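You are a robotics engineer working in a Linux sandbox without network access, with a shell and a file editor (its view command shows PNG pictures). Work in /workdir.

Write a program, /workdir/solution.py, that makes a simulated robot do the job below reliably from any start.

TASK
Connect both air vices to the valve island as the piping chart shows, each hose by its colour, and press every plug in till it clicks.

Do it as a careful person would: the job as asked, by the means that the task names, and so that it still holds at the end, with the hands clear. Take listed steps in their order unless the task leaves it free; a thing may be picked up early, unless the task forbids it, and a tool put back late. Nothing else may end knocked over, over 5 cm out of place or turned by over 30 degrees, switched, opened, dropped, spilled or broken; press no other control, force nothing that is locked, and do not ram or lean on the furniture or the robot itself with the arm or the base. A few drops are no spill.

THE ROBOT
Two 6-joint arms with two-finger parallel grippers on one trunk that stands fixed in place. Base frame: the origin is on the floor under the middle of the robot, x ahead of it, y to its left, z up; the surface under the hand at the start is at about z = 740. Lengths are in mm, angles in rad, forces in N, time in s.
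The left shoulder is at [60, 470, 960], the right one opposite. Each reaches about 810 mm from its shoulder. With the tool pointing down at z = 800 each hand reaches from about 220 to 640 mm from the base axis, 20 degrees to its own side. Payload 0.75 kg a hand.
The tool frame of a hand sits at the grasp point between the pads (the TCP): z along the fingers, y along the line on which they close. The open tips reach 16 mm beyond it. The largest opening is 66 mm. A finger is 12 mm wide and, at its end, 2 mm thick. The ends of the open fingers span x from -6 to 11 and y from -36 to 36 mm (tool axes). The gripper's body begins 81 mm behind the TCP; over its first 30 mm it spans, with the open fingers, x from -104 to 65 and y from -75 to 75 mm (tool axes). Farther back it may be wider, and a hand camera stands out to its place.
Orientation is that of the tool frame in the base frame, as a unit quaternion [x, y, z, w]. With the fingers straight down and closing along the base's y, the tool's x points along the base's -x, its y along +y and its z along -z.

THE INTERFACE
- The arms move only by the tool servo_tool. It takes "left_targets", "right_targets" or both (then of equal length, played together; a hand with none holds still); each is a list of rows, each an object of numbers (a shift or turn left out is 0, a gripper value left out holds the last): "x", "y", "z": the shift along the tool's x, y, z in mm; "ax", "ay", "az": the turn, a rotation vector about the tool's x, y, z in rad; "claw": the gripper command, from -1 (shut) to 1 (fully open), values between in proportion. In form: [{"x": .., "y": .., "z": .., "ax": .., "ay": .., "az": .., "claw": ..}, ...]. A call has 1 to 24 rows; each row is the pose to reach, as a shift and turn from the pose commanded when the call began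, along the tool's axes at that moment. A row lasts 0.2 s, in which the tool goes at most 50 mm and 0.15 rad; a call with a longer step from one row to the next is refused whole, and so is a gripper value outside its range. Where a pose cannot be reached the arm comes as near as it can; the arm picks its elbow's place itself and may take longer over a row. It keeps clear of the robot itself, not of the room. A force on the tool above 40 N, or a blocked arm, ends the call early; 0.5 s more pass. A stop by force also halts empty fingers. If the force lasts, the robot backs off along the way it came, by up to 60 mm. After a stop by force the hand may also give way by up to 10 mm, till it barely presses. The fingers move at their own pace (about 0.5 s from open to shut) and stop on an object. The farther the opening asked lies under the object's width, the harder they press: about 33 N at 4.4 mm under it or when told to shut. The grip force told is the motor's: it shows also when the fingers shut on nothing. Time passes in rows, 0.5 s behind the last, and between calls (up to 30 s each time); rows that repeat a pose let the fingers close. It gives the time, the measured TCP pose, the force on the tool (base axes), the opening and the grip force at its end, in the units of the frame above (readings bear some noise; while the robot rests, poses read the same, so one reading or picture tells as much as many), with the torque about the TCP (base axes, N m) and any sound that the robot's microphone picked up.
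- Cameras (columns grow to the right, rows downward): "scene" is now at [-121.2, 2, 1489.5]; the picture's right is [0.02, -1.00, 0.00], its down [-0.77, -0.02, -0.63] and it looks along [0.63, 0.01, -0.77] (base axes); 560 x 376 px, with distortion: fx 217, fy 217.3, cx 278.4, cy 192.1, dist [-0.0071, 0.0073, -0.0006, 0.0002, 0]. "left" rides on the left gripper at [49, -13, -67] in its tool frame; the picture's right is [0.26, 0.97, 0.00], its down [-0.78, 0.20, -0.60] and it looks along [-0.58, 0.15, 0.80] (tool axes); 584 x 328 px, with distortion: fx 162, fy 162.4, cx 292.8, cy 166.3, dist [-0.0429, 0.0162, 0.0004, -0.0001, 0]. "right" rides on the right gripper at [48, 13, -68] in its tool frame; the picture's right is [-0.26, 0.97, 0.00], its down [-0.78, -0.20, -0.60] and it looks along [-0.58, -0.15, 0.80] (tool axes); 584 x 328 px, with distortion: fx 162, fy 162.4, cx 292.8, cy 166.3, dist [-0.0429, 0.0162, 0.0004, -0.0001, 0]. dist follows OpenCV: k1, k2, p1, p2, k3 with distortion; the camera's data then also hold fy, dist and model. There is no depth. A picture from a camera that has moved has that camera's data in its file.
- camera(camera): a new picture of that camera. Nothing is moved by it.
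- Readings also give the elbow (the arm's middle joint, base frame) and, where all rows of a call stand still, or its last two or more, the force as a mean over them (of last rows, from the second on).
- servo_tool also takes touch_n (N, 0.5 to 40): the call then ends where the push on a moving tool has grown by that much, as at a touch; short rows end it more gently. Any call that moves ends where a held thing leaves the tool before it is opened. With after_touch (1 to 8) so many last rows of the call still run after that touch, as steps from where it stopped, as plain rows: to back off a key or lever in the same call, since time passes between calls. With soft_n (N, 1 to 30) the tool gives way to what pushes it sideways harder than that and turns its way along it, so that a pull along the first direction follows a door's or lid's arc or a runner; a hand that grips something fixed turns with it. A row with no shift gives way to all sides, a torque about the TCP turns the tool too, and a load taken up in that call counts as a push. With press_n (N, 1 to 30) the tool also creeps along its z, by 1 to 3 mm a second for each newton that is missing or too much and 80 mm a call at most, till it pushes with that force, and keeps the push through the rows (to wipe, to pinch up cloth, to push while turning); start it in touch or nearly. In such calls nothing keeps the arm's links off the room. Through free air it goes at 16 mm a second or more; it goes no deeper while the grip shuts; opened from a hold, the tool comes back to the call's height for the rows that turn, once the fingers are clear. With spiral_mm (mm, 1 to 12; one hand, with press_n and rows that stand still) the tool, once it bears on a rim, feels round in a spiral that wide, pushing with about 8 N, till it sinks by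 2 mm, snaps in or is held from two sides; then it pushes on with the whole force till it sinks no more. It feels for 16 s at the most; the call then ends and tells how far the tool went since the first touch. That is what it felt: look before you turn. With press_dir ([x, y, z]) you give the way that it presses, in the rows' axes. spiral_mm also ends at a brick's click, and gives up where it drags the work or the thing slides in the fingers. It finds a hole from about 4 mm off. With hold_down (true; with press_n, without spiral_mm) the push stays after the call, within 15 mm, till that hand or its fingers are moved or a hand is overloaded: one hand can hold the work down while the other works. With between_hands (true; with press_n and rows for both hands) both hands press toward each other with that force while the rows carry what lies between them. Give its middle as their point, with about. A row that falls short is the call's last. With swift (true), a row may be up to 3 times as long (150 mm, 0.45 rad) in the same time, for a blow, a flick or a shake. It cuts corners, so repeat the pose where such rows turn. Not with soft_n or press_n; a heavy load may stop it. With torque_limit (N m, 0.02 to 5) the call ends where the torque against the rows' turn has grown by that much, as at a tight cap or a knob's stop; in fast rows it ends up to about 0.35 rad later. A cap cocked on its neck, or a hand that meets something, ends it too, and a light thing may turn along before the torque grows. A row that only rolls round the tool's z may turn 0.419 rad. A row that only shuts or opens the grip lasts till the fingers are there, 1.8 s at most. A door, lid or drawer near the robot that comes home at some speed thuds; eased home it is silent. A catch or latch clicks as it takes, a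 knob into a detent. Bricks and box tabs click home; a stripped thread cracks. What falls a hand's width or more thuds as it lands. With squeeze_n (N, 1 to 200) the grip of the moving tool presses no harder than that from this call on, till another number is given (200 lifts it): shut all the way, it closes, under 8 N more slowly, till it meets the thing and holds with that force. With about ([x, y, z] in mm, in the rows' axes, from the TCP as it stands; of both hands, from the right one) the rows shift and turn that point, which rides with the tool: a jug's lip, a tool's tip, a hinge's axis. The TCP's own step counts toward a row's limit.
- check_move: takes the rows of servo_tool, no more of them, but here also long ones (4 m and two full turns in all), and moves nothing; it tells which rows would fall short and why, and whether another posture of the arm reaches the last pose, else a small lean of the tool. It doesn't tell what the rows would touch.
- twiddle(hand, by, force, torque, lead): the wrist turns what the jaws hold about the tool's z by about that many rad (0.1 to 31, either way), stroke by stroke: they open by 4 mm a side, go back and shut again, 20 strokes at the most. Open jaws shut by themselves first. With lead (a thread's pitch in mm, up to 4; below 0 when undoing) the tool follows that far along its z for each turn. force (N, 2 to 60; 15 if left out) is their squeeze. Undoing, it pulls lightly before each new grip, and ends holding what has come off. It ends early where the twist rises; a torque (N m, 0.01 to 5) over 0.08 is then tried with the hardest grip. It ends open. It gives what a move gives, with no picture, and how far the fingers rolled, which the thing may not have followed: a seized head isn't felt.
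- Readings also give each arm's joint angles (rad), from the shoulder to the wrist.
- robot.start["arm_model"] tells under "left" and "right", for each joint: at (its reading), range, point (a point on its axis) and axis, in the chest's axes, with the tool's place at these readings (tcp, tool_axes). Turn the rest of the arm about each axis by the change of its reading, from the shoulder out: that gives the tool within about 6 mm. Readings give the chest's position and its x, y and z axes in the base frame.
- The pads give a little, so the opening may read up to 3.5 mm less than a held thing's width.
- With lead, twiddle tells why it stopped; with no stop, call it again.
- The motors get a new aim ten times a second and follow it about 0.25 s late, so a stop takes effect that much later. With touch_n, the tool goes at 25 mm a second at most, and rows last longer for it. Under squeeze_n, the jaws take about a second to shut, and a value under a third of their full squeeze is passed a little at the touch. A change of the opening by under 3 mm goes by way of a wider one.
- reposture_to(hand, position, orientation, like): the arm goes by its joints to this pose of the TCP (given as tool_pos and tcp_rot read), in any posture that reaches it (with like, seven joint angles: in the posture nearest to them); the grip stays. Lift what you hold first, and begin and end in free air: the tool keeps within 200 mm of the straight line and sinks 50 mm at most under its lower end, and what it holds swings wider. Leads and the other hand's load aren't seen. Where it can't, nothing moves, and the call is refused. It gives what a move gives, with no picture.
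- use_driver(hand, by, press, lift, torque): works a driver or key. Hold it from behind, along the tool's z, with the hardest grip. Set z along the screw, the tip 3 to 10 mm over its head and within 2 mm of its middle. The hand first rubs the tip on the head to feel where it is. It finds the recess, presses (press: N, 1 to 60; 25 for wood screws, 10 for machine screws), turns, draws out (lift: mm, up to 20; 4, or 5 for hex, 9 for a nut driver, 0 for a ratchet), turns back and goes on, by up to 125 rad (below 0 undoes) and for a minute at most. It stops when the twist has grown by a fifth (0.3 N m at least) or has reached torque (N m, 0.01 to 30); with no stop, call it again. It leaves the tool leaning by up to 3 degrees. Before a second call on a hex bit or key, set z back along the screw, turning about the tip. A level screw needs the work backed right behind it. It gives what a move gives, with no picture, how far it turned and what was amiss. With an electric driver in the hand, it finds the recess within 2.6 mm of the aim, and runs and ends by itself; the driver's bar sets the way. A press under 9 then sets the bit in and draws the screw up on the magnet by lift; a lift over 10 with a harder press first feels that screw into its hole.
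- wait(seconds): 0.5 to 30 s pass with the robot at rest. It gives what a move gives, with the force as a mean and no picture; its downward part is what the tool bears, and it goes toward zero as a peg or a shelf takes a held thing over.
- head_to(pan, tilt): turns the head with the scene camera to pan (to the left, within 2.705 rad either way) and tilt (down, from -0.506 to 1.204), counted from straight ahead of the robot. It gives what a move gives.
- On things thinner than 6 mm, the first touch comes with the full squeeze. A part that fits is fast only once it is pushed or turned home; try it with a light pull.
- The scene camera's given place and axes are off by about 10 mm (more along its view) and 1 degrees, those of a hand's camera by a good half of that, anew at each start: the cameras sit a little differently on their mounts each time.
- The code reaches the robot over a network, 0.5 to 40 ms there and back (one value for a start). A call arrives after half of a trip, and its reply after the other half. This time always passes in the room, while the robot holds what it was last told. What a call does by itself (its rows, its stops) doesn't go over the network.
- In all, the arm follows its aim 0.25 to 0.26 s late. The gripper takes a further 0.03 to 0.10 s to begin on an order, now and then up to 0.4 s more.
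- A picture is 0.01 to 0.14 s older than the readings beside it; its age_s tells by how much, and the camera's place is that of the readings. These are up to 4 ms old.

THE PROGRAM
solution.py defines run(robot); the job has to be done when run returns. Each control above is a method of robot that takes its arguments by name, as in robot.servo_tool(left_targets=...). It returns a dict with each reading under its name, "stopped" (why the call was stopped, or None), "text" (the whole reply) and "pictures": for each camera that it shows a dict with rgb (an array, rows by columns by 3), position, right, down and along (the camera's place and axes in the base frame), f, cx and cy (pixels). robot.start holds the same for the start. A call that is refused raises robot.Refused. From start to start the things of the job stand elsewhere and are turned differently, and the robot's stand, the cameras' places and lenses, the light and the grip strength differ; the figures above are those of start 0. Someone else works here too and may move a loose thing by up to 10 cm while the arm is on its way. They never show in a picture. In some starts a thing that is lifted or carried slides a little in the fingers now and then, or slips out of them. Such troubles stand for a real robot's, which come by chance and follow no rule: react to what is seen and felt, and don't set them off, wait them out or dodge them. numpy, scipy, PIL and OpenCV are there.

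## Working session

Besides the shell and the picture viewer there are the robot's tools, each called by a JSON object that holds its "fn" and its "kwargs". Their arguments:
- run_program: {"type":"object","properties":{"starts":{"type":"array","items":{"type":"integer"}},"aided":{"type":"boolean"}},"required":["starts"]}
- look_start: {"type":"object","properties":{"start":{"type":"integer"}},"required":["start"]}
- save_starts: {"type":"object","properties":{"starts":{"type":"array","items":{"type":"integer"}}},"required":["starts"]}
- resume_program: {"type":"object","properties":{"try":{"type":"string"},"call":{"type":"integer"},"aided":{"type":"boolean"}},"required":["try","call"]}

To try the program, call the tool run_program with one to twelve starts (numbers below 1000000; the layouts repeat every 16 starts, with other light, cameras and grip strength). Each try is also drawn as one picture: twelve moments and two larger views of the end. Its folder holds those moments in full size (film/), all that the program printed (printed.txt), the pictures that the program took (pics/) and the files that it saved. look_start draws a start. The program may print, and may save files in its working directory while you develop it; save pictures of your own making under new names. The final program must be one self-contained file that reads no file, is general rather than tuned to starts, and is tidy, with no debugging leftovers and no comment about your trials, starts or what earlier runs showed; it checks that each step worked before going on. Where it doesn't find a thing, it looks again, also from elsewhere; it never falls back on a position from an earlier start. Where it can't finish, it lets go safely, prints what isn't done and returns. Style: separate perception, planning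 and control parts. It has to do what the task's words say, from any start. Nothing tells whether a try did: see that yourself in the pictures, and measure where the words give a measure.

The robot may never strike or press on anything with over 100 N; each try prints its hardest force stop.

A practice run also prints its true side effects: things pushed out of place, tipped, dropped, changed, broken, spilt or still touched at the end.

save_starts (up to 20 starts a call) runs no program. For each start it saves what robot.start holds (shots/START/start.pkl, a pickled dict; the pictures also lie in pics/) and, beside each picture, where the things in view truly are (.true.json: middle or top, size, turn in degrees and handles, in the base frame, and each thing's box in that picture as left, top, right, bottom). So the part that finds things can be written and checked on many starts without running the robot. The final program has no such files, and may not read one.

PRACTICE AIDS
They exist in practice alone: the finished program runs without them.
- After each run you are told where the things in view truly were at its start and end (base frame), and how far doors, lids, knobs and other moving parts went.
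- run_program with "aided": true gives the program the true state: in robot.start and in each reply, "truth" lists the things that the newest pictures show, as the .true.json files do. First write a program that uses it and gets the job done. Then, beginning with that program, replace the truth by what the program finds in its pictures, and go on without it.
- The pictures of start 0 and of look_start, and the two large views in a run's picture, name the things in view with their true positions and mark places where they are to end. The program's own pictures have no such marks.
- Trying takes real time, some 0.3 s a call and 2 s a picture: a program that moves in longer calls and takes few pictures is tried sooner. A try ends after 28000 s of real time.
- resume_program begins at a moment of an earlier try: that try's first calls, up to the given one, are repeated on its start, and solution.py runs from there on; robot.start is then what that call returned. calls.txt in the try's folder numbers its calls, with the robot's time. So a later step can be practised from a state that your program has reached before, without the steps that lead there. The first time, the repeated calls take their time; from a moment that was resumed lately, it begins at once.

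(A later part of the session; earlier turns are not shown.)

```bash
cd /workdir && cat src/e_clearance.py src/f_motion.py src/g_steps.py
```

```text
# ======================================================================================
# Planning: what the arms must keep clear of
# ======================================================================================

# Low and high corners of the rig's parts in its own axes: the island and the chart, then a vice.
ISLAND_BLOCKS = [((-48, -124, 0), (80, 124, 9)), ((-40, -105, 0), (70, 105, 42)), ((16, -105, 0), (72, 105, 68)),
                 ((-15, -137, 0), (60, 137, 45)), ((90, -420, 0), (400, 420, 270))]
VICE_BLOCKS = [((-57, 162, 0), (57, 413, 13)), ((-29, 186, 0), (29, 302, 62)), ((-39, 328, 0), (39, 411, 64))]
RIG_BLOCKS = np.array(ISLAND_BLOCKS + VICE_BLOCKS + [(np.multiply(high, (1, -1, 1)), np.multiply(low, (1, -1, 1)))
                                                     for low, high in VICE_BLOCKS], float)

# Balls that fill a finger (y counted from its pad) and the left gripper's body: x, y, z, radius.
FINGER_BALLS = np.array([(-4.5, 2, 15, 2), (5.5, 2, 15, 2), (-3, 3.6, 9, 3.6), (5, 3.6, 9, 3.6), (1.5, 5.7, 1, 6.5),
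                         (2, 8.4, -9, 8.5), (3, 12.5, -22, 12), (4, 18, -40, 17), (6, 18, -60, 21)])
BODY_BALLS = np.array([(-3, y, -94, 26) for y in (-56, -28, 0, 28, 56)]
                      + [(-86, 0, -118, 28), (-50, 0, -112, 21), (47, -13, -72, 20)]
                      + [(0, 0, z, 36) for z in (-130, -165, -200)], float)


def hand_balls(hand, opening, held=None):
    """Balls that fill the hand, and the plug that it holds, in tool axes."""
    finger = FINGER_BALLS + [0, opening / 2, 0, 0]
    plug = np.zeros((0, 4)) if held is None else plug_balls(held)
    return np.vstack([finger, finger * [1, -1, 1, 1], BODY_BALLS * [1, SIDE[hand], 1, 1], plug])


def plug_balls(plug):
    return np.array([np.r_[plug.middle + along * plug.axis, radius]
                     for along, radius in ((19, 4), (4, 9), (-7, 9), (-19, 4))])


def hose_balls(course):
    points = np.vstack([course, (course[1:] + course[:-1]) / 2])
    return np.column_stack([points, np.full(len(points), HOSE_RADIUS)])


def gap_between(balls, others):
    """For each set of balls, the narrowest gap to the other balls."""
    if len(others) == 0:
        return np.full(len(balls), np.inf)
    a, b = balls[..., :3], others[:, :3]
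    square = np.sum(a * a, -1)[..., None] + np.sum(b * b, -1) - 2 * a @ b.T
    return (np.sqrt(np.maximum(square, 0)) - others[:, 3] - balls[..., 3:]).min((1, 2))


class Obstacles:
    """The firm things (table, deck, rig, seated plugs) and the yielding ones (hoses, loose plugs).

    The plug `wanted` and the hose's end behind it, and the port `aimed_at`, are left out.
    """

    def __init__(self, bench, wanted=None, aimed_at=None, carried=None, firm_only=False):
        self.rig = bench.rig
        firm = [[np.r_[mouth - depth * UP, 11]] for name, mouth in bench.rig.ports.items() if name != aimed_at
                for depth in (9, 20)]
        yielding = [np.zeros((0, 4))]
        for plug in bench.plugs:
            if plug is not wanted:
                (firm if plug.port else yielding).append(plug_balls(plug))
        for hose in bench.hoses:
            if hose is not carried:
                balls = hose_balls(hose.course)
                own_end = any(plug is wanted for plug in hose.plugs)
                yielding.append(balls[norm(balls[:, :3] - wanted.middle) > 110] if own_end else balls)
        self.firm, self.yielding = np.vstack(firm), np.vstack(yielding[:1] if firm_only else yielding)

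    def gaps(self, hand, path, balls):
        """For each posture of a path, the arm's gap to firm things and to yielding ones.

        The fingertips and a held plug may touch the table, so they are not measured against it.
        """
        placed = []
        for q in path:
            tcp, axes, joints, _ = arm_chain(hand, q)
            forearm = joints[3] + np.linspace(0.13, 0.8, 6)[:, None] * (joints[2] - joints[3])
            placed.append(np.column_stack([np.vstack([tcp + balls[:, :3] @ axes.T, forearm]),
                                           np.r_[balls[:, 3], np.full(6, 32.0)]]))
        placed = np.array(placed)
        centres, radii = placed[..., :3], placed[..., 3]
        local = ((centres - self.rig.middle) @ self.rig.axes)[:, :, None]
        beyond = np.abs(local - RIG_BLOCKS.mean(1)) - np.abs(RIG_BLOCKS[:, 1] - RIG_BLOCKS[:, 0]) / 2
        blocks = (norm(np.maximum(beyond, 0)) + np.minimum(beyond.max(-1), 0)).min(2)
        deck = np.hypot(np.maximum(centres[..., 0] - DECK_EDGE, 0), np.maximum(centres[..., 2] - DECK_Z, 0))
        table = np.where(radii > 10, centres[..., 2] - TABLE_Z, np.inf)
        firm = (np.minimum(np.minimum(blocks, deck), table) - radii).min(1)
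        return np.minimum(firm, gap_between(placed, self.firm)), gap_between(placed, self.yielding)


# ======================================================================================
# Planning: postures and paths
# ======================================================================================

# Where the left hand's camera looks from: eye, target, and the side that the fingers hide.
PARK = ((300, 430, 1080), (380, 350, 750), (1, 0, 0))
SURVEY = (PARK, ((270, 300, 970), (290, 300, 748), (1, 0, 0)), ((400, 380, 950), (530, 350, 800), (1, 0, 0.5)),
          ((470, 430, 950), (520, 270, 790), (0.5, -1, 0.5)), ((380, 200, 980), (400, 260, 748), (0, -1, 0)),
          ((470, 250, 980), (540, 230, 800), (1, 0.4, 0)), ((370, 190, 930), (540, 260, 800), (0, 0, 1)),
          ((410, 100, 940), (540, 110, 790), (0, 0, 1)), ((450, 40, 970), (540, -20, 800), (1, -0.5, 0)),
          ((300, 60, 970), (320, 0, 748), (1, -0.3, 0)), ((380, 130, 980), (380, 60, 748), (0.3, 1, 0)),
          ((350, 120, 1080), (600, 50, 830), (0, 0, 1)))
LOOKOUTS = (PARK, ((250, 290, 1030), (270, 270, 748), (1, 0, 0)), ((270, 60, 1040), (310, 40, 748), (1, 0, 0)),
            ((260, 170, 1070), (450, 170, 760), (1, 0, 0)))


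def lookout(hand, view):
    """The posture for one of the views above, mirrored for the right hand."""
    return inverse(hand, *viewing_pose(hand, *np.multiply(view, (1.0, SIDE[hand], 1.0))))


def shortfall(value, wanted):
    return max(0.0, 1 - value / wanted)


def strain(q):
    """How ill a posture suits fine work: a straight wrist or elbow. Infinite if it can't be used."""
    if q is None or q[4] < 0.3 or q[2] < 0.42 or np.any(q < JOINT_MIN + 0.1) or np.any(q > JOINT_MAX - 0.1):
        return np.inf
    return shortfall(q[4] - 0.3, 0.3) + shortfall(q[2] - 0.42, 0.35)


def crowding(obstacles, hand, path, balls, room):
    """The cost of having less than `room` along a path. Infinite if it hits something firm."""
    firm, yielding = (gaps.min() for gaps in obstacles.gaps(hand, path, balls))
    return np.inf if firm < 0.5 else 3 * shortfall(firm, room) + min(shortfall(yielding, room), 1.5)


def subdivide(hand, path, shift, turn):
    """Postures along a path of joint-linear legs, at most `shift` and `turn` apart."""
    steps = []
    for start, end in zip(path, path[1:]):
        poses = [forward(hand, q) for q in np.linspace(start, end, 5)]
        need = max(max(norm(a[0] - b[0]) / shift, norm(rotvec(a[1].T @ b[1])) / turn) for a, b in zip(poses, poses[1:]))
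        steps += list(np.linspace(start, end, int(4 * need) + 2)[1:])
    return steps


def glide(hand, poses):
    """Postures that take the tool straight from pose to pose, or None if the arm can't follow."""
    path = [inverse(hand, *poses[0])]
    for (start, first), (end, last) in zip(poses, poses[1:]):
        turn = rotvec(last @ first.T)
        count = int(max(norm(end - start) / 22, norm(turn) / 0.08)) + 1
        path += [inverse(hand, start + share * (end - start), rot(share * turn) @ first)
                 for share in np.arange(1, count + 1) / count]
    if any(q is None or q[4] < 0.2 or q[2] < 0.35 or np.any(q > JOINT_MAX - 0.06) or np.any(q < JOINT_MIN + 0.06)
           for q in path):
        return None
    return path if np.abs(np.diff(path, axis=0)).max() < 0.5 else None


def route(hand, start, goal, obstacles, opening):
    """The clearest of a few ways from one posture to another for an empty hand."""
    park = lookout(hand, PARK)

    def ways_out(q):
        tcp, axes = forward(hand, q)
        shifts = ((0, 0, max(1000 - tcp[2], 30)), (min(330 - tcp[0], -30), 0, max(950 - tcp[2], 30)), -90 * axes[:, 2])
        vias = [inverse(hand, tcp + shift, axes) for shift in shifts]
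        return [[]] + [[via] for via in vias if via is not None and via[4] > 0.2 and np.abs(via - q).max() < 1.3]

    def cost(way):
        path = subdivide(hand, way, 35, 0.25)
        firm, yielding = obstacles.gaps(hand, path, hand_balls(hand, opening))
        return (len(path) + 30 * np.sum(np.maximum(1 - firm / 25, 0) ** 2) + 300 * np.sum(firm < 0)
                + 6 * np.sum(np.clip(1 - yielding / 25, 0, 2)))

    ways = [[start] + out + back + [goal] for out in ways_out(start) for back in ways_out(goal)]
    return min(ways + [[start, park, goal]], key=cost)[1:]


# ======================================================================================
# Planning: grips, insertions and the next step
# ======================================================================================

# The fingers lean toward the stem, so that the hose passes the gripper and the camera sees the port.
LEAN_COSTS = {rad(35): 0.0, rad(25): 0.4, rad(15): 1.0}
OPENING_COSTS = {34.0: 0.0, 26.0: 0.5}
ROLLS = rad(np.r_[-165:-30:15, -30:30:5, 30:181:15])
# How far the fingertips pass the plug's axis: at best, for pressing it home, and for just moving it.
FULL_REACH, FIRM_REACH, LEAST_REACH = 11.0, 6.0, 3.0
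RELEASE_OPENING = 30.0
STAND_OFF = 70.0
HOVER = 40.0
# With one plug upright, the hose arches over and its other plug stands about this far away.
ARCH_SPAN = 270.0
FAIR_COST = 14.0


@dataclass
class Grip:
    """A hand's pose round a plug; `side` points from the plug toward the hand's camera."""
    hand: str
    lean: float
    opening: float
    side: np.ndarray
    reach: float
    tcp: np.ndarray
    axes: np.ndarray
    held: Plug
    cost: float = 0.0

    @property
    def lift(self):
        """The way by which the open hand comes and the plug leaves."""
        way = UP + 0.3 * self.side
        return unit(way - self.axes[:, 1] * (way @ self.axes[:, 1]))

    def pose(self, away=0.0):
        return self.tcp + away * self.lift, self.axes


@dataclass
class Step:
    """One plug to be taken and either pressed into `port` or laid down at a better `place`."""
    hose: Hose
    plug: Plug
    grip: Grip
    cost: float
    port: str = None
    heading: float = 0.0
    place: Plug = None

    @property
    def far_plug(self):
        return self.hose.plugs[self.hose.plugs[0] is self.plug]


def held_plug(colour, lean, reach):
    """Where a plug lies in tool axes when the fingertips pass its axis by `reach` and stop short of the stem."""
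    axis, side = np.array([np.cos(lean), 0, np.sin(lean)]), np.array([np.sin(lean), 0, -np.cos(lean)])
    return Plug(colour, (axis @ (7.5, 0, 17) - 7.3) * axis + (side @ (-6.5, 0, 17) + reach) * side, axis)


def grip_round(hand, plug, lean, opening, side):
    """The grip from this side, as deep as the table allows; None if that is too shallow."""
    axes = frame(plug.axis * np.sin(lean) - side * np.cos(lean), plug.axis)

    def room(width):
        tips = np.array([[x, y, 17] for x in (-6.5, 7.5) for y in (-width / 2 - 2, width / 2 + 2)])
        lowest = plug.middle[2] + ((tips - held_plug(None, lean, 0).middle) @ axes[2]).min()
        return (lowest - TABLE_Z) / max(side[2], 1e-3)

    reach = min(room(2 * PLUG_RADIUS), room(opening) + 2.5, FULL_REACH)
    if reach < LEAST_REACH:
        return None
    held = held_plug(plug.colour, lean, reach)
    return Grip(hand, lean, opening, side, reach, plug.middle - axes @ held.middle, axes, held)


def grips_for(hand, plug, obstacles, leans=LEAN_COSTS, openings=OPENING_COSTS):
    """The usable grips of one hand on a plug."""
    top = frame(plug.axis, UP + (-0.01, 0, 0))[:, 0]
    grips = []
    for roll, lean, opening in itertools.product(ROLLS, leans, openings):
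        side = rot(roll * plug.axis) @ top
        grip = grip_round(hand, plug, lean, opening, side) if side[2] > -0.2 else None
        if grip is None:
            continue
        path = [inverse(hand, *grip.pose(away)) for away in (0, 25, STAND_OFF)]
        grip.cost = (LEAN_COSTS[lean] + OPENING_COSTS[opening] + 1.5 * (top[2] - side[2]) + 4 * shortfall(grip.reach, 8)
                     + max(map(strain, path)))
        if np.isfinite(grip.cost):
            grip.cost += (crowding(obstacles, hand, path, hand_balls(hand, opening), 12)
                          + 2 * crowding(obstacles, hand, path[:1], hand_balls(hand, 20), 4))
        if np.isfinite(grip.cost):
            grips.append(grip)
    return grips


def adjusted_grip(grip, plug, obstacles):
    """The grip most like a planned one on the plug as it is now seen; None if there is none."""
    leans = [lean for lean in LEAN_COSTS if lean <= grip.lean]
    grips = [other for other in grips_for(grip.hand, plug, obstacles, leans, [grip.opening])
             if other.reach >= min(grip.reach - 1, FIRM_REACH)]
    return min(grips, key=lambda other: other.cost + 4 * norm(rotvec(other.axes @ grip.axes.T)), default=None)


def side_view(grip, plug, obstacles):
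    """A posture from which the camera sees the plug at an angle to the grip's own line of sight."""
    options = []
    for roll, away in itertools.product(rad([-45, 45, -30, 30, 0]), (70, 110)):
        turn = rot(roll * plug.axis)
        q = inverse(grip.hand, plug.middle + turn @ (grip.tcp - plug.middle + away * grip.side), turn @ grip.axes)
        if np.isfinite(strain(q)):
            options.append((crowding(obstacles, grip.hand, [q], hand_balls(grip.hand, 66), 25) + 0.3 * strain(q)
                            - 2 * abs(roll) + away / 200, q))
    cost, q = min(options, key=lambda option: option[0], default=(np.inf, None))
    return q if np.isfinite(cost) else inverse(grip.hand, *grip.pose(STAND_OFF))


def port_pose(held, mouth, heading, height, back=0.0):
    """The tool pose that holds a plug upright with its tip `height` over a port and `back` before it."""
    ahead = np.array([np.cos(heading), np.sin(heading), 0])
    axes = frame(-UP, ahead) @ frame(held.axis, np.array([0, 0, 1.0])).T
    return mouth + height * UP - back * ahead - axes @ held.tip, axes


def headings_for(hand, held, mouth, obstacles):
    """The cost of each usable direction from which a hand can bring a held plug to a port."""
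    costs = {}
    for heading in rad(np.arange(-70, 71, 5)):
        path = [inverse(hand, *port_pose(held, mouth, heading, height, back))
                for height, back in ((-STEM_DEPTH, 0), (HOVER, 0), (HOVER, 45), (HOVER, 90))]
        cost = 0.3 * abs(heading) + max(map(strain, path))
        if np.isfinite(cost):
            cost += crowding(obstacles, hand, path, hand_balls(hand, RELEASE_OPENING), 12)
        if np.isfinite(cost):
            costs[heading] = cost
    return costs


def turning_cost(axes, held, mouth, heading, far_end):
    """The cost of turning a plug from its grip to the port, and of a hose that then runs over the hand."""
    turn = norm(rotvec(port_pose(held, mouth, heading, 0)[1] @ axes.T))
    overhead = -unit((far_end - mouth)[:2]) @ (np.cos(heading), np.sin(heading))
    return 0.5 * turn + 1.5 * max(overhead - 0.4, 0)


def carry_path(hand, start, held, mouth, heading, far_plug, obstacles):
    """A path from the lifted pose to the hover over a port; None if there is none.

    A free hose is first drawn along in front of the rig, so that its far plug trails clear of it.
    """
    ends = [port_pose(held, mouth, heading, HOVER, 90), port_pose(held, mouth, heading, HOVER)]
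    tcp, axes = port_pose(held, mouth, heading, HOVER + 20)
    vias = [[(tcp - depth * obstacles.rig.axes[:, 0] + rise * UP, axes)] for rise in (0, 60) for depth in (160, 110)]
    options = []
    for rank, via in enumerate([[]] + vias if far_plug.port else vias + [[]]):
        path = glide(hand, [start] + via + ends)
        if path is None:
            continue
        cost = 0.2 * rank + crowding(obstacles, hand, path, hand_balls(hand, 17, held), 15)
        span = max(norm(forward(hand, q)[0] - far_plug.middle) for q in path)
        if far_plug.port and span > max(340, norm(start[0] - far_plug.middle) + 10):
            continue
        options.append((cost, path))
    cost, path = min(options, key=lambda option: option[0], default=(np.inf, None))
    return path if np.isfinite(cost) else None


def shift_path(grip, plug, place, obstacles):
    """A path that lifts a gripped plug and lays it down at another place; None if there is none."""
    turn = rot_z(np.arctan2(*place.axis[1::-1]) - np.arctan2(*plug.axis[1::-1]))
    tcp, axes = place.middle + turn @ (grip.tcp - plug.middle) + 4 * UP, turn @ grip.axes
    path = glide(grip.hand, [grip.pose(STAND_OFF), (tcp + STAND_OFF * UP, axes), (tcp, axes)])
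    if path is None or np.isinf(crowding(obstacles, grip.hand, path, hand_balls(grip.hand, 17), 10)):
        return None
    return path


def trailing_plug(plug, mouth, rig):
    """Where a hose's far plug will come to stand when the near one is brought to a port."""
    place = plug.middle[:2]
    for lead in (mouth[:2] - 160 * rig.axes[:2, 0], mouth[:2]):
        place = lead + (place - lead) * min(1.0, ARCH_SPAN / norm(place - lead))
    return Plug(plug.colour, np.r_[place, TABLE_Z + 18], unit(np.r_[unit(place - mouth[:2]), -1]))


class Planner:
    """Chooses the next step on a bench as it was last seen.

    `setbacks` lists the hand and the plug's place of each step that went wrong.
    """

    def __init__(self, bench, setbacks):
        self.bench, self.setbacks = bench, setbacks
        self._headings = {}

    def headings(self, grip, port):
        key = (grip.hand, grip.lean, port)
        if key not in self._headings:
            self._headings[key] = headings_for(grip.hand, held_plug(None, grip.lean, 9), self.bench.rig.ports[port],
                                               Obstacles(self.bench, aimed_at=port))
        return self._headings[key]

    def grips(self, plug, obstacles, reach=FIRM_REACH, **choices):
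        """For each hand and lean, the best few grips that are at least `reach` deep."""
        kinds = {}
        for hand in SIDE:
            for grip in grips_for(hand, plug, obstacles, **choices):
                grip.cost += sum(1.5 if other == hand else 0.7 for other, place in self.setbacks
                                 if norm(place - plug.middle) < 25)
                if grip.reach >= reach:
                    kinds.setdefault((hand, grip.lean), []).append(grip)
        return [grip for grips in kinds.values() for grip in sorted(grips, key=lambda grip: grip.cost)[:12]]

    def insertions(self, hose, plug, grips, port, far_end):
        """For each grip, a few steps into this port."""
        mouth = self.bench.rig.ports[port]
        for grip in grips:
            costs = {heading: cost + turning_cost(grip.axes, grip.held, mouth, heading, far_end)
                     for heading, cost in self.headings(grip, port).items()}
            for heading in sorted(costs, key=costs.get)[:9:4]:
                yield Step(hose, plug, grip, grip.cost + costs[heading], port, heading)

    def steps_for(self, hose, plug, far_plug, grips):
        """The steps that seat a plug; those that begin a hose bear the likely cost of finishing it."""
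        rig, steps = self.bench.rig, []
        if far_plug.port:
            return list(self.insertions(hose, plug, grips, self.bench.partner(far_plug.port), far_plug.middle))
        for port in self.bench.open_ports(plug.colour):
            mouth, partner = rig.ports[port], self.bench.partner(port)
            foot = trailing_plug(far_plug, mouth, rig)
            span = foot.middle[:2] - mouth[:2]
            swing = np.arccos(np.clip(unit(span) @ unit(rig.ports[partner] - mouth)[:2], -1, 1))
            firsts = list(self.insertions(hose, plug, grips, port, foot.middle)) if swing < 2.0 else []
            if firsts:
                seconds = self.insertions(hose, foot, self.imagined_grips(foot), partner, mouth)
                outlook = (min([step.cost for step in seconds] + [8.0]) + 0.5 * swing
                           + 10 * shortfall(norm(span), ARCH_SPAN - 20))
                steps += [replace(step, cost=step.cost + outlook) for step in firsts]
        return steps

    def imagined_grips(self, plug):
        return self.grips(plug, Obstacles(self.bench, firm_only=True), openings=[max(OPENING_COSTS)])

    def ranked(self, steps):
        """Order steps: hoses near the rig first, and so that the other hose of a colour keeps good ports."""
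        best = {}
        for step in steps:
            key = (id(step.hose), step.plug.colour, frozenset((step.port, self.bench.partner(step.port))))
            best[key] = min(best.get(key, np.inf), step.cost)

        def total(step):
            rest = [(step.port in pair, cost) for (hose, colour, pair), cost in best.items()
                    if colour == step.plug.colour and hose != id(step.hose)]
            left = min([cost for taken, cost in rest if not taken] + [20.0])
            regret = left - min([cost for _, cost in rest] + [left])
            return step.cost + regret + (self.bench.rig.middle[0] - step.hose.course[:, 0].mean()) / 60

        return sorted(steps, key=total)

    def best_insertion(self, ends):
        steps = [step for hose, plug, far_plug in ends
                 for step in self.steps_for(hose, plug, far_plug, self.grips(plug, Obstacles(self.bench, plug)))]
        for step in self.ranked([step for step in steps if step.cost < FAIR_COST])[:60]:
            obstacles = Obstacles(self.bench, step.plug, step.port, step.hose)
            if carry_path(step.grip.hand, step.grip.pose(STAND_OFF), step.grip.held, self.bench.rig.ports[step.port],
                          step.heading, step.far_plug, obstacles) is not None:
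                return step
        return None

    def best_shift(self, ends):
        """Swing or draw a plug to where it can be taken and seated better."""
        steps = []
        for hose, plug, far_plug in ends:
            grips = sorted(self.grips(plug, Obstacles(self.bench, plug), LEAST_REACH), key=lambda grip: grip.cost)
            obstacles = Obstacles(self.bench, plug, carried=hose)
            swings = (-1.0, -0.6, -0.3, 0.3, 0.6, 1.0) if far_plug.port else (-0.4, -0.2, 0.2, 0.4)
            for swing, draw in itertools.product(swings, (0,) if far_plug.port else (0, 150)):
                span = rot_z(swing) @ (plug.middle - far_plug.middle) * (1, 1, 0)
                middle = far_plug.middle + unit(span) * (ARCH_SPAN if far_plug.port else norm(span) + draw)
                axis = rot_z(swing) @ plug.axis
                place = Plug(plug.colour, np.r_[middle[:2], TABLE_Z + max(8, 3 - PLUG_HALF * axis[2])], axis)
                if not DECK_EDGE + 100 < middle[0] < self.bench.rig.middle[0] - 90:
                    continue
                grip = next((grip for grip in grips[:12] if shift_path(grip, plug, place, obstacles) is not None), None)
                if grip is not None:
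                    drawn = far_plug if far_plug.port else replace(far_plug, middle=far_plug.middle + draw * unit(span))
                    outlook = [step.cost for step in self.steps_for(hose, place, drawn, self.imagined_grips(place))]
                    cost = grip.cost + min(outlook + [20.0]) + norm(place.middle - plug.middle) / 200
                    steps.append(Step(hose, plug, grip, cost, place=place))
        return min(steps, key=lambda step: step.cost, default=None)

    def next_step(self):
        """Finish a hose that is begun, else begin one; move a plug first where neither goes. None if nothing does."""
        ends = [(hose, plug, other) for hose in self.bench.hoses for plug, other in (hose.plugs, hose.plugs[::-1])
                if plug.port is None]
        for group in ([end for end in ends if end[2].port], [end for end in ends if not end[2].port]):
            step = self.best_insertion(group) or self.best_shift(group)
            if step is not None:
                return step
        return None
```

```bash
cd /workdir && cat src/h_control.py src/i_job.py dev/rec.py dev/log.py dev/dv.py mk.sh
```

```text
# ======================================================================================
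# Control
# ======================================================================================

class Trouble(Exception):
    """A step did not go as planned."""


class Arm:
    """Drives one arm. Postures given to it are true ones; it allows for the errors of its readings."""
    # How far each joint trails its command for friction, and how far it gives per N m.
    PLAY = rad([0.25, 1.25, 0.7, 0.4, 0.45, 0.45])
    GIVE = rad([0.15, 0.32, 0.25, 0.8, 0.55, 0.8])

    def __init__(self, robot, hand):
        self.robot, self.hand = robot, hand
        self.mount = None
        self.offsets = np.zeros(6)
        self.opening = 66.0
        self.clicked = False
        self.leads = {}
        self._read(robot.start)
        self.command = self.motors

    def calibrate(self, mount):
        self.mount, self.offsets = mount, mount.offsets

    @property
    def posture(self):
        return self.motors + self.offsets

    @property
    def pose(self):
        return forward(self.hand, self.posture)

    def _read(self, reply):
        """Take in a reply; the joint readings are coarse, so the tool's pose sharpens them."""
        q = np.delete(np.array(reply[f'{self.hand}_joint angles'], float), 2)
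        tcp, axes = forward(self.hand, q)
        told_axes = Rotation.from_quat(reply[f'{self.hand}_tcp_rot']).as_matrix()
        miss = np.r_[reply[f'{self.hand}_tool_pos'] - tcp, 100 * rotvec(told_axes @ axes.T)]
        slope = jacobian(self.hand, q) * np.repeat([1, 100], 3)[:, None]
        self.motors = q + np.linalg.solve(slope.T @ slope + 200 ** 2 * np.eye(6), slope.T @ miss)
        self.width = reply[f'{self.hand}_width']
        self.clicked |= any('heard' in line and ('snap' in line or 'click' in line) for line in reply['text'].splitlines())

    def _servo(self, commands, **options):
        """Play up to 24 postures of the motors; return why the call stopped, if it did."""
        start, axes = forward(self.hand, self.command)
        rows = []
        for q in commands:
            tcp, turned = forward(self.hand, q)
            values = np.r_[(tcp - start) @ axes, rotvec(axes.T @ turned), self.opening / 33 - 1]
            rows.append(dict(zip(('x', 'y', 'z', 'ax', 'ay', 'az', 'claw'), values.tolist())))
        reply = self.robot.servo_tool(**{f'{self.hand}_targets': rows}, **options)
        self._read(reply)
        self.command = self.motors if reply['stopped'] or options else commands[-1]
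        return reply['stopped']

    def _play(self, commands, shift, turn, rest=1):
        steps = subdivide(self.hand, [self.command] + list(commands), shift, turn)
        steps += [steps[-1]] * rest
        for first in range(0, len(steps), 24):
            stopped = self._servo(steps[first:first + 24])
            if stopped:
                raise Trouble(f'the {self.hand} arm was stopped: {stopped}')

    def jump(self, q):
        """Go to a posture through free air by the robot's own joint move, which also resets the command."""
        command = q - self.offsets
        tcp, axes = forward(self.hand, command)
        reply = self.robot.reposture_to(hand=self.hand, position=tcp.tolist(), like=np.insert(command, 2, 0).tolist(),
                                        orientation=Rotation.from_matrix(axes).as_quat().tolist())
        self._read(reply)
        self.command = self.motors if reply['stopped'] else command

    def follow(self, path, gently=False):
        self._play([q - self.offsets for q in path], *((24, 0.09) if gently else (40, 0.13)))

    def _rates(self, direction):
        """How the joints turn for a small move of the tool in a direction."""
        slope = jacobian(self.hand, self.posture) * np.repeat([1, 300], 3)[:, None]
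        return slope.T @ np.linalg.solve(slope @ slope.T + 25 * np.eye(6), np.r_[direction, 0, 0, 0])

    def settle(self, q, direction, tolerance):
        """Reach a posture closely, with every joint leaning on its friction as for a move in `direction`.

        Each try backs off and comes again, so the joints trail alike and the command can lead by that much.
        """
        sense = np.where(self._rates(direction) >= 0, 1.0, -1.0)
        goal = forward(self.hand, q)[0]
        for _ in range(4):
            aim = q - self.offsets + self.leads.get(tuple(sense), 0.7 * sense * self.PLAY)
            self._play([aim - share * sense * self.PLAY for share in (2.2, 2.2, 1.2, 0.5, 0.2, 0)], 30, 0.1)
            self.leads[tuple(sense)] = np.clip(aim - self.motors, -3 * self.PLAY - 0.01, 3 * self.PLAY + 0.01)
            if norm(self.pose[0] - goal) < tolerance:
                break
        return norm(self.pose[0] - goal)

    def advance(self, q):
        """Go on to a posture nearby with the lead that the command now has."""
        self._play([self.command + q - self.posture], 5, 0.05, rest=2)

    def set_opening(self, opening):
        self.opening = opening
        self._play([self.command], 10, 0.1, rest=2)

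    def relax(self):
        """Stop pressing on whatever the hand touches."""
        self._play([self.motors], 10, 0.1)

    def feel_for_bore(self, radius):
        """Lower the held plug and feel round in a spiral till it sinks."""
        down = self.pose[1].T @ -UP
        self._servo([self.command] * 4, press_n=6, press_dir=down.tolist(), spiral_mm=radius)

    def press_down(self, forces):
        """Press straight down with growing force till a click is heard; return whether it was."""
        start, q = self.command, self.posture
        per_newton = self.GIVE * (jacobian(self.hand, q)[:3].T @ -UP) / 1000 + self._rates(-UP) / 6
        for force in forces:
            if self.clicked or self._servo([start + force * per_newton] * 3):
                break
        return self.clicked

    def view(self, holding=False):
        picture = self.robot.camera(camera=self.hand)['pictures'][self.hand]
        view = View(self.hand, picture, self.motors, self.width, holding)
        return view.locate(self.mount or view.told_mount())


# ======================================================================================
# The job
# ======================================================================================

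class Job:
    """Pipes the hoses one plug at a time: look, choose a step, take the plug, press it home."""

    def __init__(self, robot):
        self.robot = robot
        self.arms = {hand: Arm(robot, hand) for hand in SIDE}
        self.head = self.bench = None
        self.views, self.filled, self.setbacks = [], set(), []

    def scene_view(self):
        view = View('scene', self.robot.camera(camera='scene')['pictures']['scene'])
        return view.locate(self.head or view.told_mount())

    def survey(self):
        """Look at the rig from many sides, to calibrate the cameras and find the ports."""
        for hand, arm in self.arms.items():
            arm.jump(lookout(hand, PARK))
        self.robot.head_to(pan=0.0, tilt=0.9)
        views = [self.scene_view()]
        for hand, arm in self.arms.items():
            for spot in SURVEY:
                arm.follow([lookout(hand, spot)])
                views.append(arm.view())
            arm.follow([lookout(hand, PARK)])
        calibration = Calibration(views)
        for track in feature_tracks(views):
            calibration.add(track)
        calibration.solve((20, 8, 3, 1.2))
        rig = find_rig(calibration)
        if rig is None:
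            raise Trouble('the ports were not found')
        self.head = calibration.mount('scene')
        for hand, arm in self.arms.items():
            arm.calibrate(calibration.mount(hand))
        self.bench = Bench(rig, PIPING, [], [])

    def look(self):
        """Find the plugs and hoses anew."""
        self.views = [self.scene_view()]
        for hand, arm in self.arms.items():
            for spot in LOOKOUTS:
                arm.follow([lookout(hand, spot)])
                self.views.append(arm.view())
            arm.follow([lookout(hand, PARK)])
        self.bench = see_bench(self.views, self.bench.rig, self.bench.piping, self.filled)

    def go(self, arm, goal, obstacles):
        arm.follow(route(arm.hand, arm.posture, goal, obstacles, arm.opening))

    def park(self, arm):
        park = lookout(arm.hand, PARK)
        self.go(arm, park, Obstacles(self.bench))
        arm.opening = 66.0
        arm.follow([park])
        arm.jump(park)

    def aim(self, plug, grip, views, obstacles):
        """Measure the plug again with a new close view, and adjust the grip."""
        plug, _, match = fit_plug(views, plug, 4 * np.eye(3), 0.15 * np.eye(3))
        self.note('aim', plug=plug, match=match)
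        if match < 0.6:
            raise Trouble('the plug is not where it was seen')
        plug = laid_down(plug)
        grip = adjusted_grip(grip, plug, obstacles)
        if grip is None:
            raise Trouble('the plug cannot be gripped as it lies')
        return plug, grip

    def take(self, arm, step):
        """Grip and lift a step's plug; return where it lay, the grip, and the plug in tool axes."""
        obstacles, all_round = Obstacles(self.bench, step.plug), Obstacles(self.bench)
        self.go(arm, side_view(step.grip, step.plug, all_round), all_round)
        views = self.views + [arm.view()]
        plug, grip = self.aim(step.plug, step.grip, views, obstacles)
        arm.opening = grip.opening
        self.go(arm, inverse(arm.hand, *grip.pose(STAND_OFF)), obstacles)
        arm.settle(inverse(arm.hand, *grip.pose(25)), -grip.lift, 6.0)
        plug, grip = self.aim(plug, grip, views + [arm.view()], obstacles)
        arm.settle(inverse(arm.hand, *grip.pose(20)), -grip.lift, 1.0)
        arm.advance(inverse(arm.hand, *grip.pose(-3 if grip.reach < FULL_REACH else 0)))
        self.note('down', arm=arm, grip=grip)
        arm.set_opening(0.0)
        tcp, axes = arm.pose
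        held = Plug(plug.colour, (plug.middle - tcp) @ axes * (1, 0, 1), unit(plug.axis @ axes * (1, 0, 1)))
        self.note('shut', arm=arm, held=held)
        if not 14.5 < arm.width < 19.5:
            raise Trouble(f'the fingers shut to {arm.width} mm, which is not the plug')
        arm.follow([inverse(arm.hand, *grip.pose(away)) for away in (25, STAND_OFF)], gently=True)
        return plug, grip, held

    def check_hold(self, arm, held):
        """Measure how the plug sits between the fingers; return that and the view."""
        if arm.width < 13:
            raise Trouble('the plug has slipped out of the fingers')
        view = arm.view(holding=True)
        held, match = fit_held_plug(view, held)
        self.note('hold', arm=arm, held=held, match=match)
        if match < 0.5:
            raise Trouble('the plug does not sit in the fingers as it should')
        return held, view

    def insert(self, arm, step, grip, held):
        mouth = self.bench.rig.ports[step.port]
        path = carry_path(arm.hand, grip.pose(STAND_OFF), held, mouth, step.heading, step.far_plug,
                          Obstacles(self.bench, step.plug, step.port, step.hose))
        if path is None:
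            raise Trouble('there is no way to the port with this grip')
        arm.follow(path, gently=True)

        def posture(height, back=0.0):
            return inverse(arm.hand, *port_pose(held, mouth, step.heading, height, back))

        views = []
        for height in (HOVER - 5, 15):
            arm.settle(posture(height), -UP, 4.0)
            held, view = self.check_hold(arm, held)
            views.append(view)
        mouth = refine_mouth(views, mouth)
        self.note('mouth', port=step.port, mouth=mouth)
        arm.clicked = False
        for radius in (4, 6, 8):
            arm.settle(posture(6), -UP, 0.7)
            self.note('over', arm=arm, held=held, mouth=mouth)
            arm.feel_for_bore(radius)
            self.note('felt', arm=arm, held=held, mouth=mouth)
            tcp, axes = arm.pose
            if mouth[2] - (tcp + axes @ held.tip)[2] > 3:
                arm.press_down((8, 14, 18, 22, 26))
                self.note('pressed', arm=arm, held=held, mouth=mouth)
            if arm.clicked:
                break
            arm.follow([posture(25)], gently=True)
            held, _ = self.check_hold(arm, held)
        else:
            raise Trouble('the plug did not click home')
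        self.filled.add(step.port)
        arm.relax()
        arm.set_opening(RELEASE_OPENING)
        tcp, axes = arm.pose
        arm.follow([inverse(arm.hand, tcp - 25 * axes[:, 2], axes), posture(25, 50), posture(HOVER, 90)], gently=True)
        self.note('left', arm=arm)

    def shift(self, arm, step, plug, grip):
        path = shift_path(grip, plug, step.place, Obstacles(self.bench, step.plug, carried=step.hose))
        if path is None:
            raise Trouble('there is no way to the new place with this grip')
        arm.follow(path, gently=True)
        arm.set_opening(grip.opening)
        arm.follow(path[:-5:-1])

    def do(self, step):
        arm = self.arms[step.grip.hand]
        try:
            plug, grip, held = self.take(arm, step)
            if step.port:
                self.insert(arm, step, grip, held)
            else:
                self.shift(arm, step, plug, grip)
        except Trouble as trouble:
            print(f'Setback: {trouble}')
            self.setbacks.append((arm.hand, step.plug.middle))
            arm.relax()
            arm.set_opening(RELEASE_OPENING)
        self.park(arm)

    def note(self, what, **things):
        pass

    def run(self):
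        self.survey()
        for _ in range(12):
            self.look()
            self.note('look')
            if len(self.filled) == len(PORTS):
                break
            step = Planner(self.bench, self.setbacks).next_step()
            self.note('step', step=step)
            if step is None:
                break
            self.do(step)


def run(robot):
    Job(robot).run()


# ---- development only: records every call
import pickle, time
np.set_printoptions(suppress=True, linewidth=220, precision=2)
class Rec:
    def __init__(s, robot):
        s.r = robot; s.start = robot.start; s.Refused = robot.Refused; s.n = 0; s.last = dict(robot.start); s.calls = 0; s.truth = robot.start.get('truth'); s.tag = ''
    def __getattr__(s, name):
        f = getattr(s.r, name)
        def g(**kw):
            res = f(**kw); s.calls += 1
            s.last.update({k: v for k, v in res.items() if k not in ('pictures',)})
            odd=[x for x in res.get('text','').split('\n') if ('heard' in x or 'short' in x or 'reach' in x or 'force' in x.lower() and 'stop' in x.lower()) and 'stops so far' not in x]
            if odd and name!='camera': print('    call',s.calls,name,odd)
            if name == 'camera':
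                d = dict(res['pictures'][kw['camera']]); d['cam'] = kw['camera']; d['call'] = s.calls; d['tag'] = s.tag
                d['reading'] = {k: v for k, v in s.last.items() if k not in ('pictures', 'text', 'arm_model', 'truth')}; d['truth'] = s.truth = res.get('truth')
                pickle.dump(d, open(f'p{s.n:03d}.pkl', 'wb')); s.n += 1
            return res
        return g


# ---- development only: notes, with the truth where it is given
def _truth_plugs(T):
    if not T: return []
    ends=[np.array(e) for t in T if 'air hose' in t['name'] for e in t['corners']]; out=[]
    for t in T:
        if 'plug' in t['name']: out.append((t['name'].split()[0],np.array(t['centre']),t['tilt']))
    return out
def _near(job,p):
    T=[t for t in _truth_plugs(job.robot.truth) if t[0]==p.colour]
    if not T: return ''
    t=min(T,key=lambda t:norm(t[1]-p.middle)); return f' true{t[1]} tilt {t[2]}'
def _tilt(a): return round(float(np.degrees(np.arccos(abs(a[2])))))
def _note(job,what,arm=None,plug=None,match=None,held=None,mouth=None,step=None,grip=None,port=None):
    r=job.robot; o=f"[{r.calls} p{r.n-1} t{r.last['t']:.0f}] {what}"
    if what=='look':
        pickle.dump(dict(bench=job.bench,filled=job.filled,head=job.head,mounts={h:a.mount for h,a in job.arms.items()},n=r.n,calls=r.calls) and dict(rig=(job.bench.rig.middle,job.bench.rig.axes,job.bench.rig.ports),filled=set(job.filled),mounts={k:(m.place,m.axes,m.offsets) for k,m in [('scene',job.head)]+[(h,a.mount) for h,a in job.arms.items()]},n=r.n,calls=r.calls,setbacks=job.setbacks),open(f'state{r.n:03d}.pk','wb'))
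        o+=' '+' | '.join(h.plugs[0].colour[0]+f'{h.fit:.2f} '+' '.join(p.port or f'{p.middle.round().astype(int)}{_tilt(p.axis)}' for p in h.plugs) for h in job.bench.hoses)
    if step is not None: o+=f" {step.plug.colour} {step.plug.middle.round()} -> {step.port or step.place.middle.round()} {step.grip.hand} lean {np.degrees(step.grip.lean):.0f} side {step.grip.side} w {step.grip.opening} reach {step.grip.reach:.1f} heading {np.degrees(step.heading):.0f} cost {step.cost:.1f}"
    if plug is not None: o+=f' {plug.middle} tilt {_tilt(plug.axis)} ax {plug.axis}'+_near(job,plug)
    if grip is not None: o+=f' err(tool) {(arm.pose[0]-grip.tcp)@grip.axes} dz {(arm.pose[0]-grip.tcp)[2]:.1f} reach {grip.reach:.1f} lean {np.degrees(grip.lean):.0f}'
    if held is not None:
        tcp,axes=arm.pose; w=Plug(held.colour,tcp+axes@held.middle,axes@held.axis)
        if mouth is None: o+=f' held {held.middle} lean {np.degrees(np.arctan2(held.axis[2],held.axis[0])):.1f} y {held.axis[1]:.2f}'+(f' world {w.middle} tilt {_tilt(w.axis)}'+_near(job,w) if what=='hold' else '')
        else:
            hd=frame(UP,axes[:,2]); o+=f' tip-mouth(fwd,left,up) {(w.tip-mouth)@hd} tilt {_tilt(w.axis)}'
    if port is not None: o+=f' shift {mouth-job.bench.rig.ports[port]} at {mouth}'
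    if match is not None: o+=f' match {match:.2f}'
    if arm is not None: o+=f' w {arm.width}'
    if what in('felt','pressed'): o+=f" F {r.last[arm.hand+'_ft_force']} click {arm.clicked} "+' '.join(x[:75] for x in r.last['text'].split('\n') if x.startswith(('stopped in','the ')))
    print(o)
Job.note=_note
_run=run
def run(robot):
    _run(Rec(robot))
import glob,pickle,sys,time,os
import numpy as np,cv2
np.set_printoptions(suppress=True,linewidth=220,precision=2)
def rundir(st): return glob.glob(f'/workdir/runs/01[12]_start{st}')[0]
def pk(d,i): return pickle.load(open(f'{d}/p{i:03d}.pkl','rb'))
def allpk(d): return [pickle.load(open(f,'rb')) for f in sorted(glob.glob(d+'/p[0-9][0-9][0-9].pkl'))]
def mont(ims,cols,sc=1,out='/workdir/v/a.png',names=None):
    ims=[cv2.resize(np.ascontiguousarray(i if i.ndim==3 else np.dstack([i]*3)),None,fx=sc,fy=sc,interpolation=cv2.INTER_CUBIC if sc>=1 else cv2.INTER_AREA) for i in ims]
    H=max(i.shape[0] for i in ims); W=max(i.shape[1] for i in ims); g=np.zeros(((len(ims)+cols-1)//cols*H,cols*W,3),np.uint8)
    for k,i in enumerate(ims):
        cv2.putText(i,str(names[k] if names else k),(3,12),0,0.45,(0,255,0),1); g[k//cols*H:k//cols*H+i.shape[0],k%cols*W:k%cols*W+i.shape[1]]=i
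    cv2.imwrite(out,g[:,:,::-1])
def src(*names):
    return ''.join(open(f).read() for f in sorted(glob.glob('/workdir/src/*.py')) if not names or os.path.basename(f)[0] in names)
def motor(r,h):
    q=np.delete(np.array(r[h+'_joint angles']),2); p,R=forward(h,q); J=jacobian(h,q); w=np.array([1,1,1,100,100,100.])
    e=np.r_[np.array(r[h+'_tool_pos'])-p,rotvec(Rotation.from_quat(r[h+'_tcp_rot']).as_matrix()@R.T)]
    A=J*w[:,None]; return q+np.linalg.solve(A.T@A+200**2*np.eye(6),A.T@(e*w))
def mkview(d):
    h=d['cam']; v=View(h,d,motor(d['reading'],h),d['reading'][h+'_width']) if h in SIDE else View(h,d); v.d=d; return v
def plugsof(ds):
    P={}
    for d in ds:
        T=d['truth']; ends=[np.array(e) for t in T if 'air hose' in t['name'] for e in t['corners']]
        for t in T:
            if 'plug' in t['name'] and ends:
                c=np.array(t['centre']); e=min(ends,key=lambda e:abs(np.linalg.norm(e-c)-23))
                if abs(np.linalg.norm(e-c)-23)<2.5: P[tuple(c)]=(t['name'].split()[0],c,(c-e)/np.linalg.norm(c-e))
    return list(P.values())
def calib(st):
    views=[mkview(d) for d in allpk(rundir(st))]; c=Calibration(views)
    for t in pickle.load(open(f'/tmp/tr{st}.pk','rb')): c.add(t)
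    c.solve((20,8,3,1.2)); return c
def calib2(st):
    views=[mkview(d) for d in allpk(rundir(st))]; c=Calibration(views); c.state,m,A,P=pickle.load(open(f'/tmp/cal{st}.pk','rb')); c._place_views(); return c,Rig(m,A,P)
def ang(a,b): return np.degrees(np.arccos(np.clip(a@b,-1,1)))
def crop(v,p,plugs,sz=150,mm=55,tint=None):
    c=v.project(p); r=max(int(mm*v.focal[0]/max(v.depth(p),30)),8); k=sz/(2*r)
    M=np.array([[k,0,sz/2-k*c[0]],[0,k,sz/2-k*c[1]]]); src_=v.rgb if tint is None else np.dstack([(v.tint(tint)*255*(0.4+0.6*v.clear())).astype(np.uint8)]*3)
    im=cv2.warpAffine(src_,M,(sz,sz),flags=cv2.INTER_CUBIC)
    for pl,col in plugs:
        B=frame(pl.axis,np.array([.3,.5,.8])); a=np.linspace(0,2*np.pi,24); ring=np.c_[np.cos(a),np.sin(a)]@B[:,:2].T
        for (s0,s1),rad_ in ((PLUG_BODY,PLUG_RADIUS),((PLUG_BODY[1],23),3)):
            P=np.r_[pl.middle+s0*pl.axis+rad_*ring,pl.middle+s1*pl.axis+rad_*ring]; uv=v.project(P)*k+M[:,2]
            cv2.polylines(im,[cv2.convexHull(np.round(uv*8).astype(np.int32))],True,col,1,cv2.LINE_AA,3)
    return im
def state(d,n=None):
    fs=sorted(glob.glob(d+'/state*.pk')); S=pickle.load(open(fs[0] if n is None else f'{d}/state{n:03d}.pk','rb'))
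    S['rig']=Rig(*S['rig']); S['mounts']={k:Mount(*m) for k,m in S['mounts'].items()}; return S
def rview(d,i,S,holding=False):
    v=mkview(pk(d,i)); v.holding=holding; return v.locate(S['mounts'][v.name])
#!/bin/bash
cd /workdir; if [ "$1" = final ]; then cat src/*.py > solution.py; else cat src/*.py dev/rec.py dev/log.py $@ > solution.py; fi; python3 -c "import ast;ast.parse(open('/workdir/solution.py').read())"; wc -l solution.py
```

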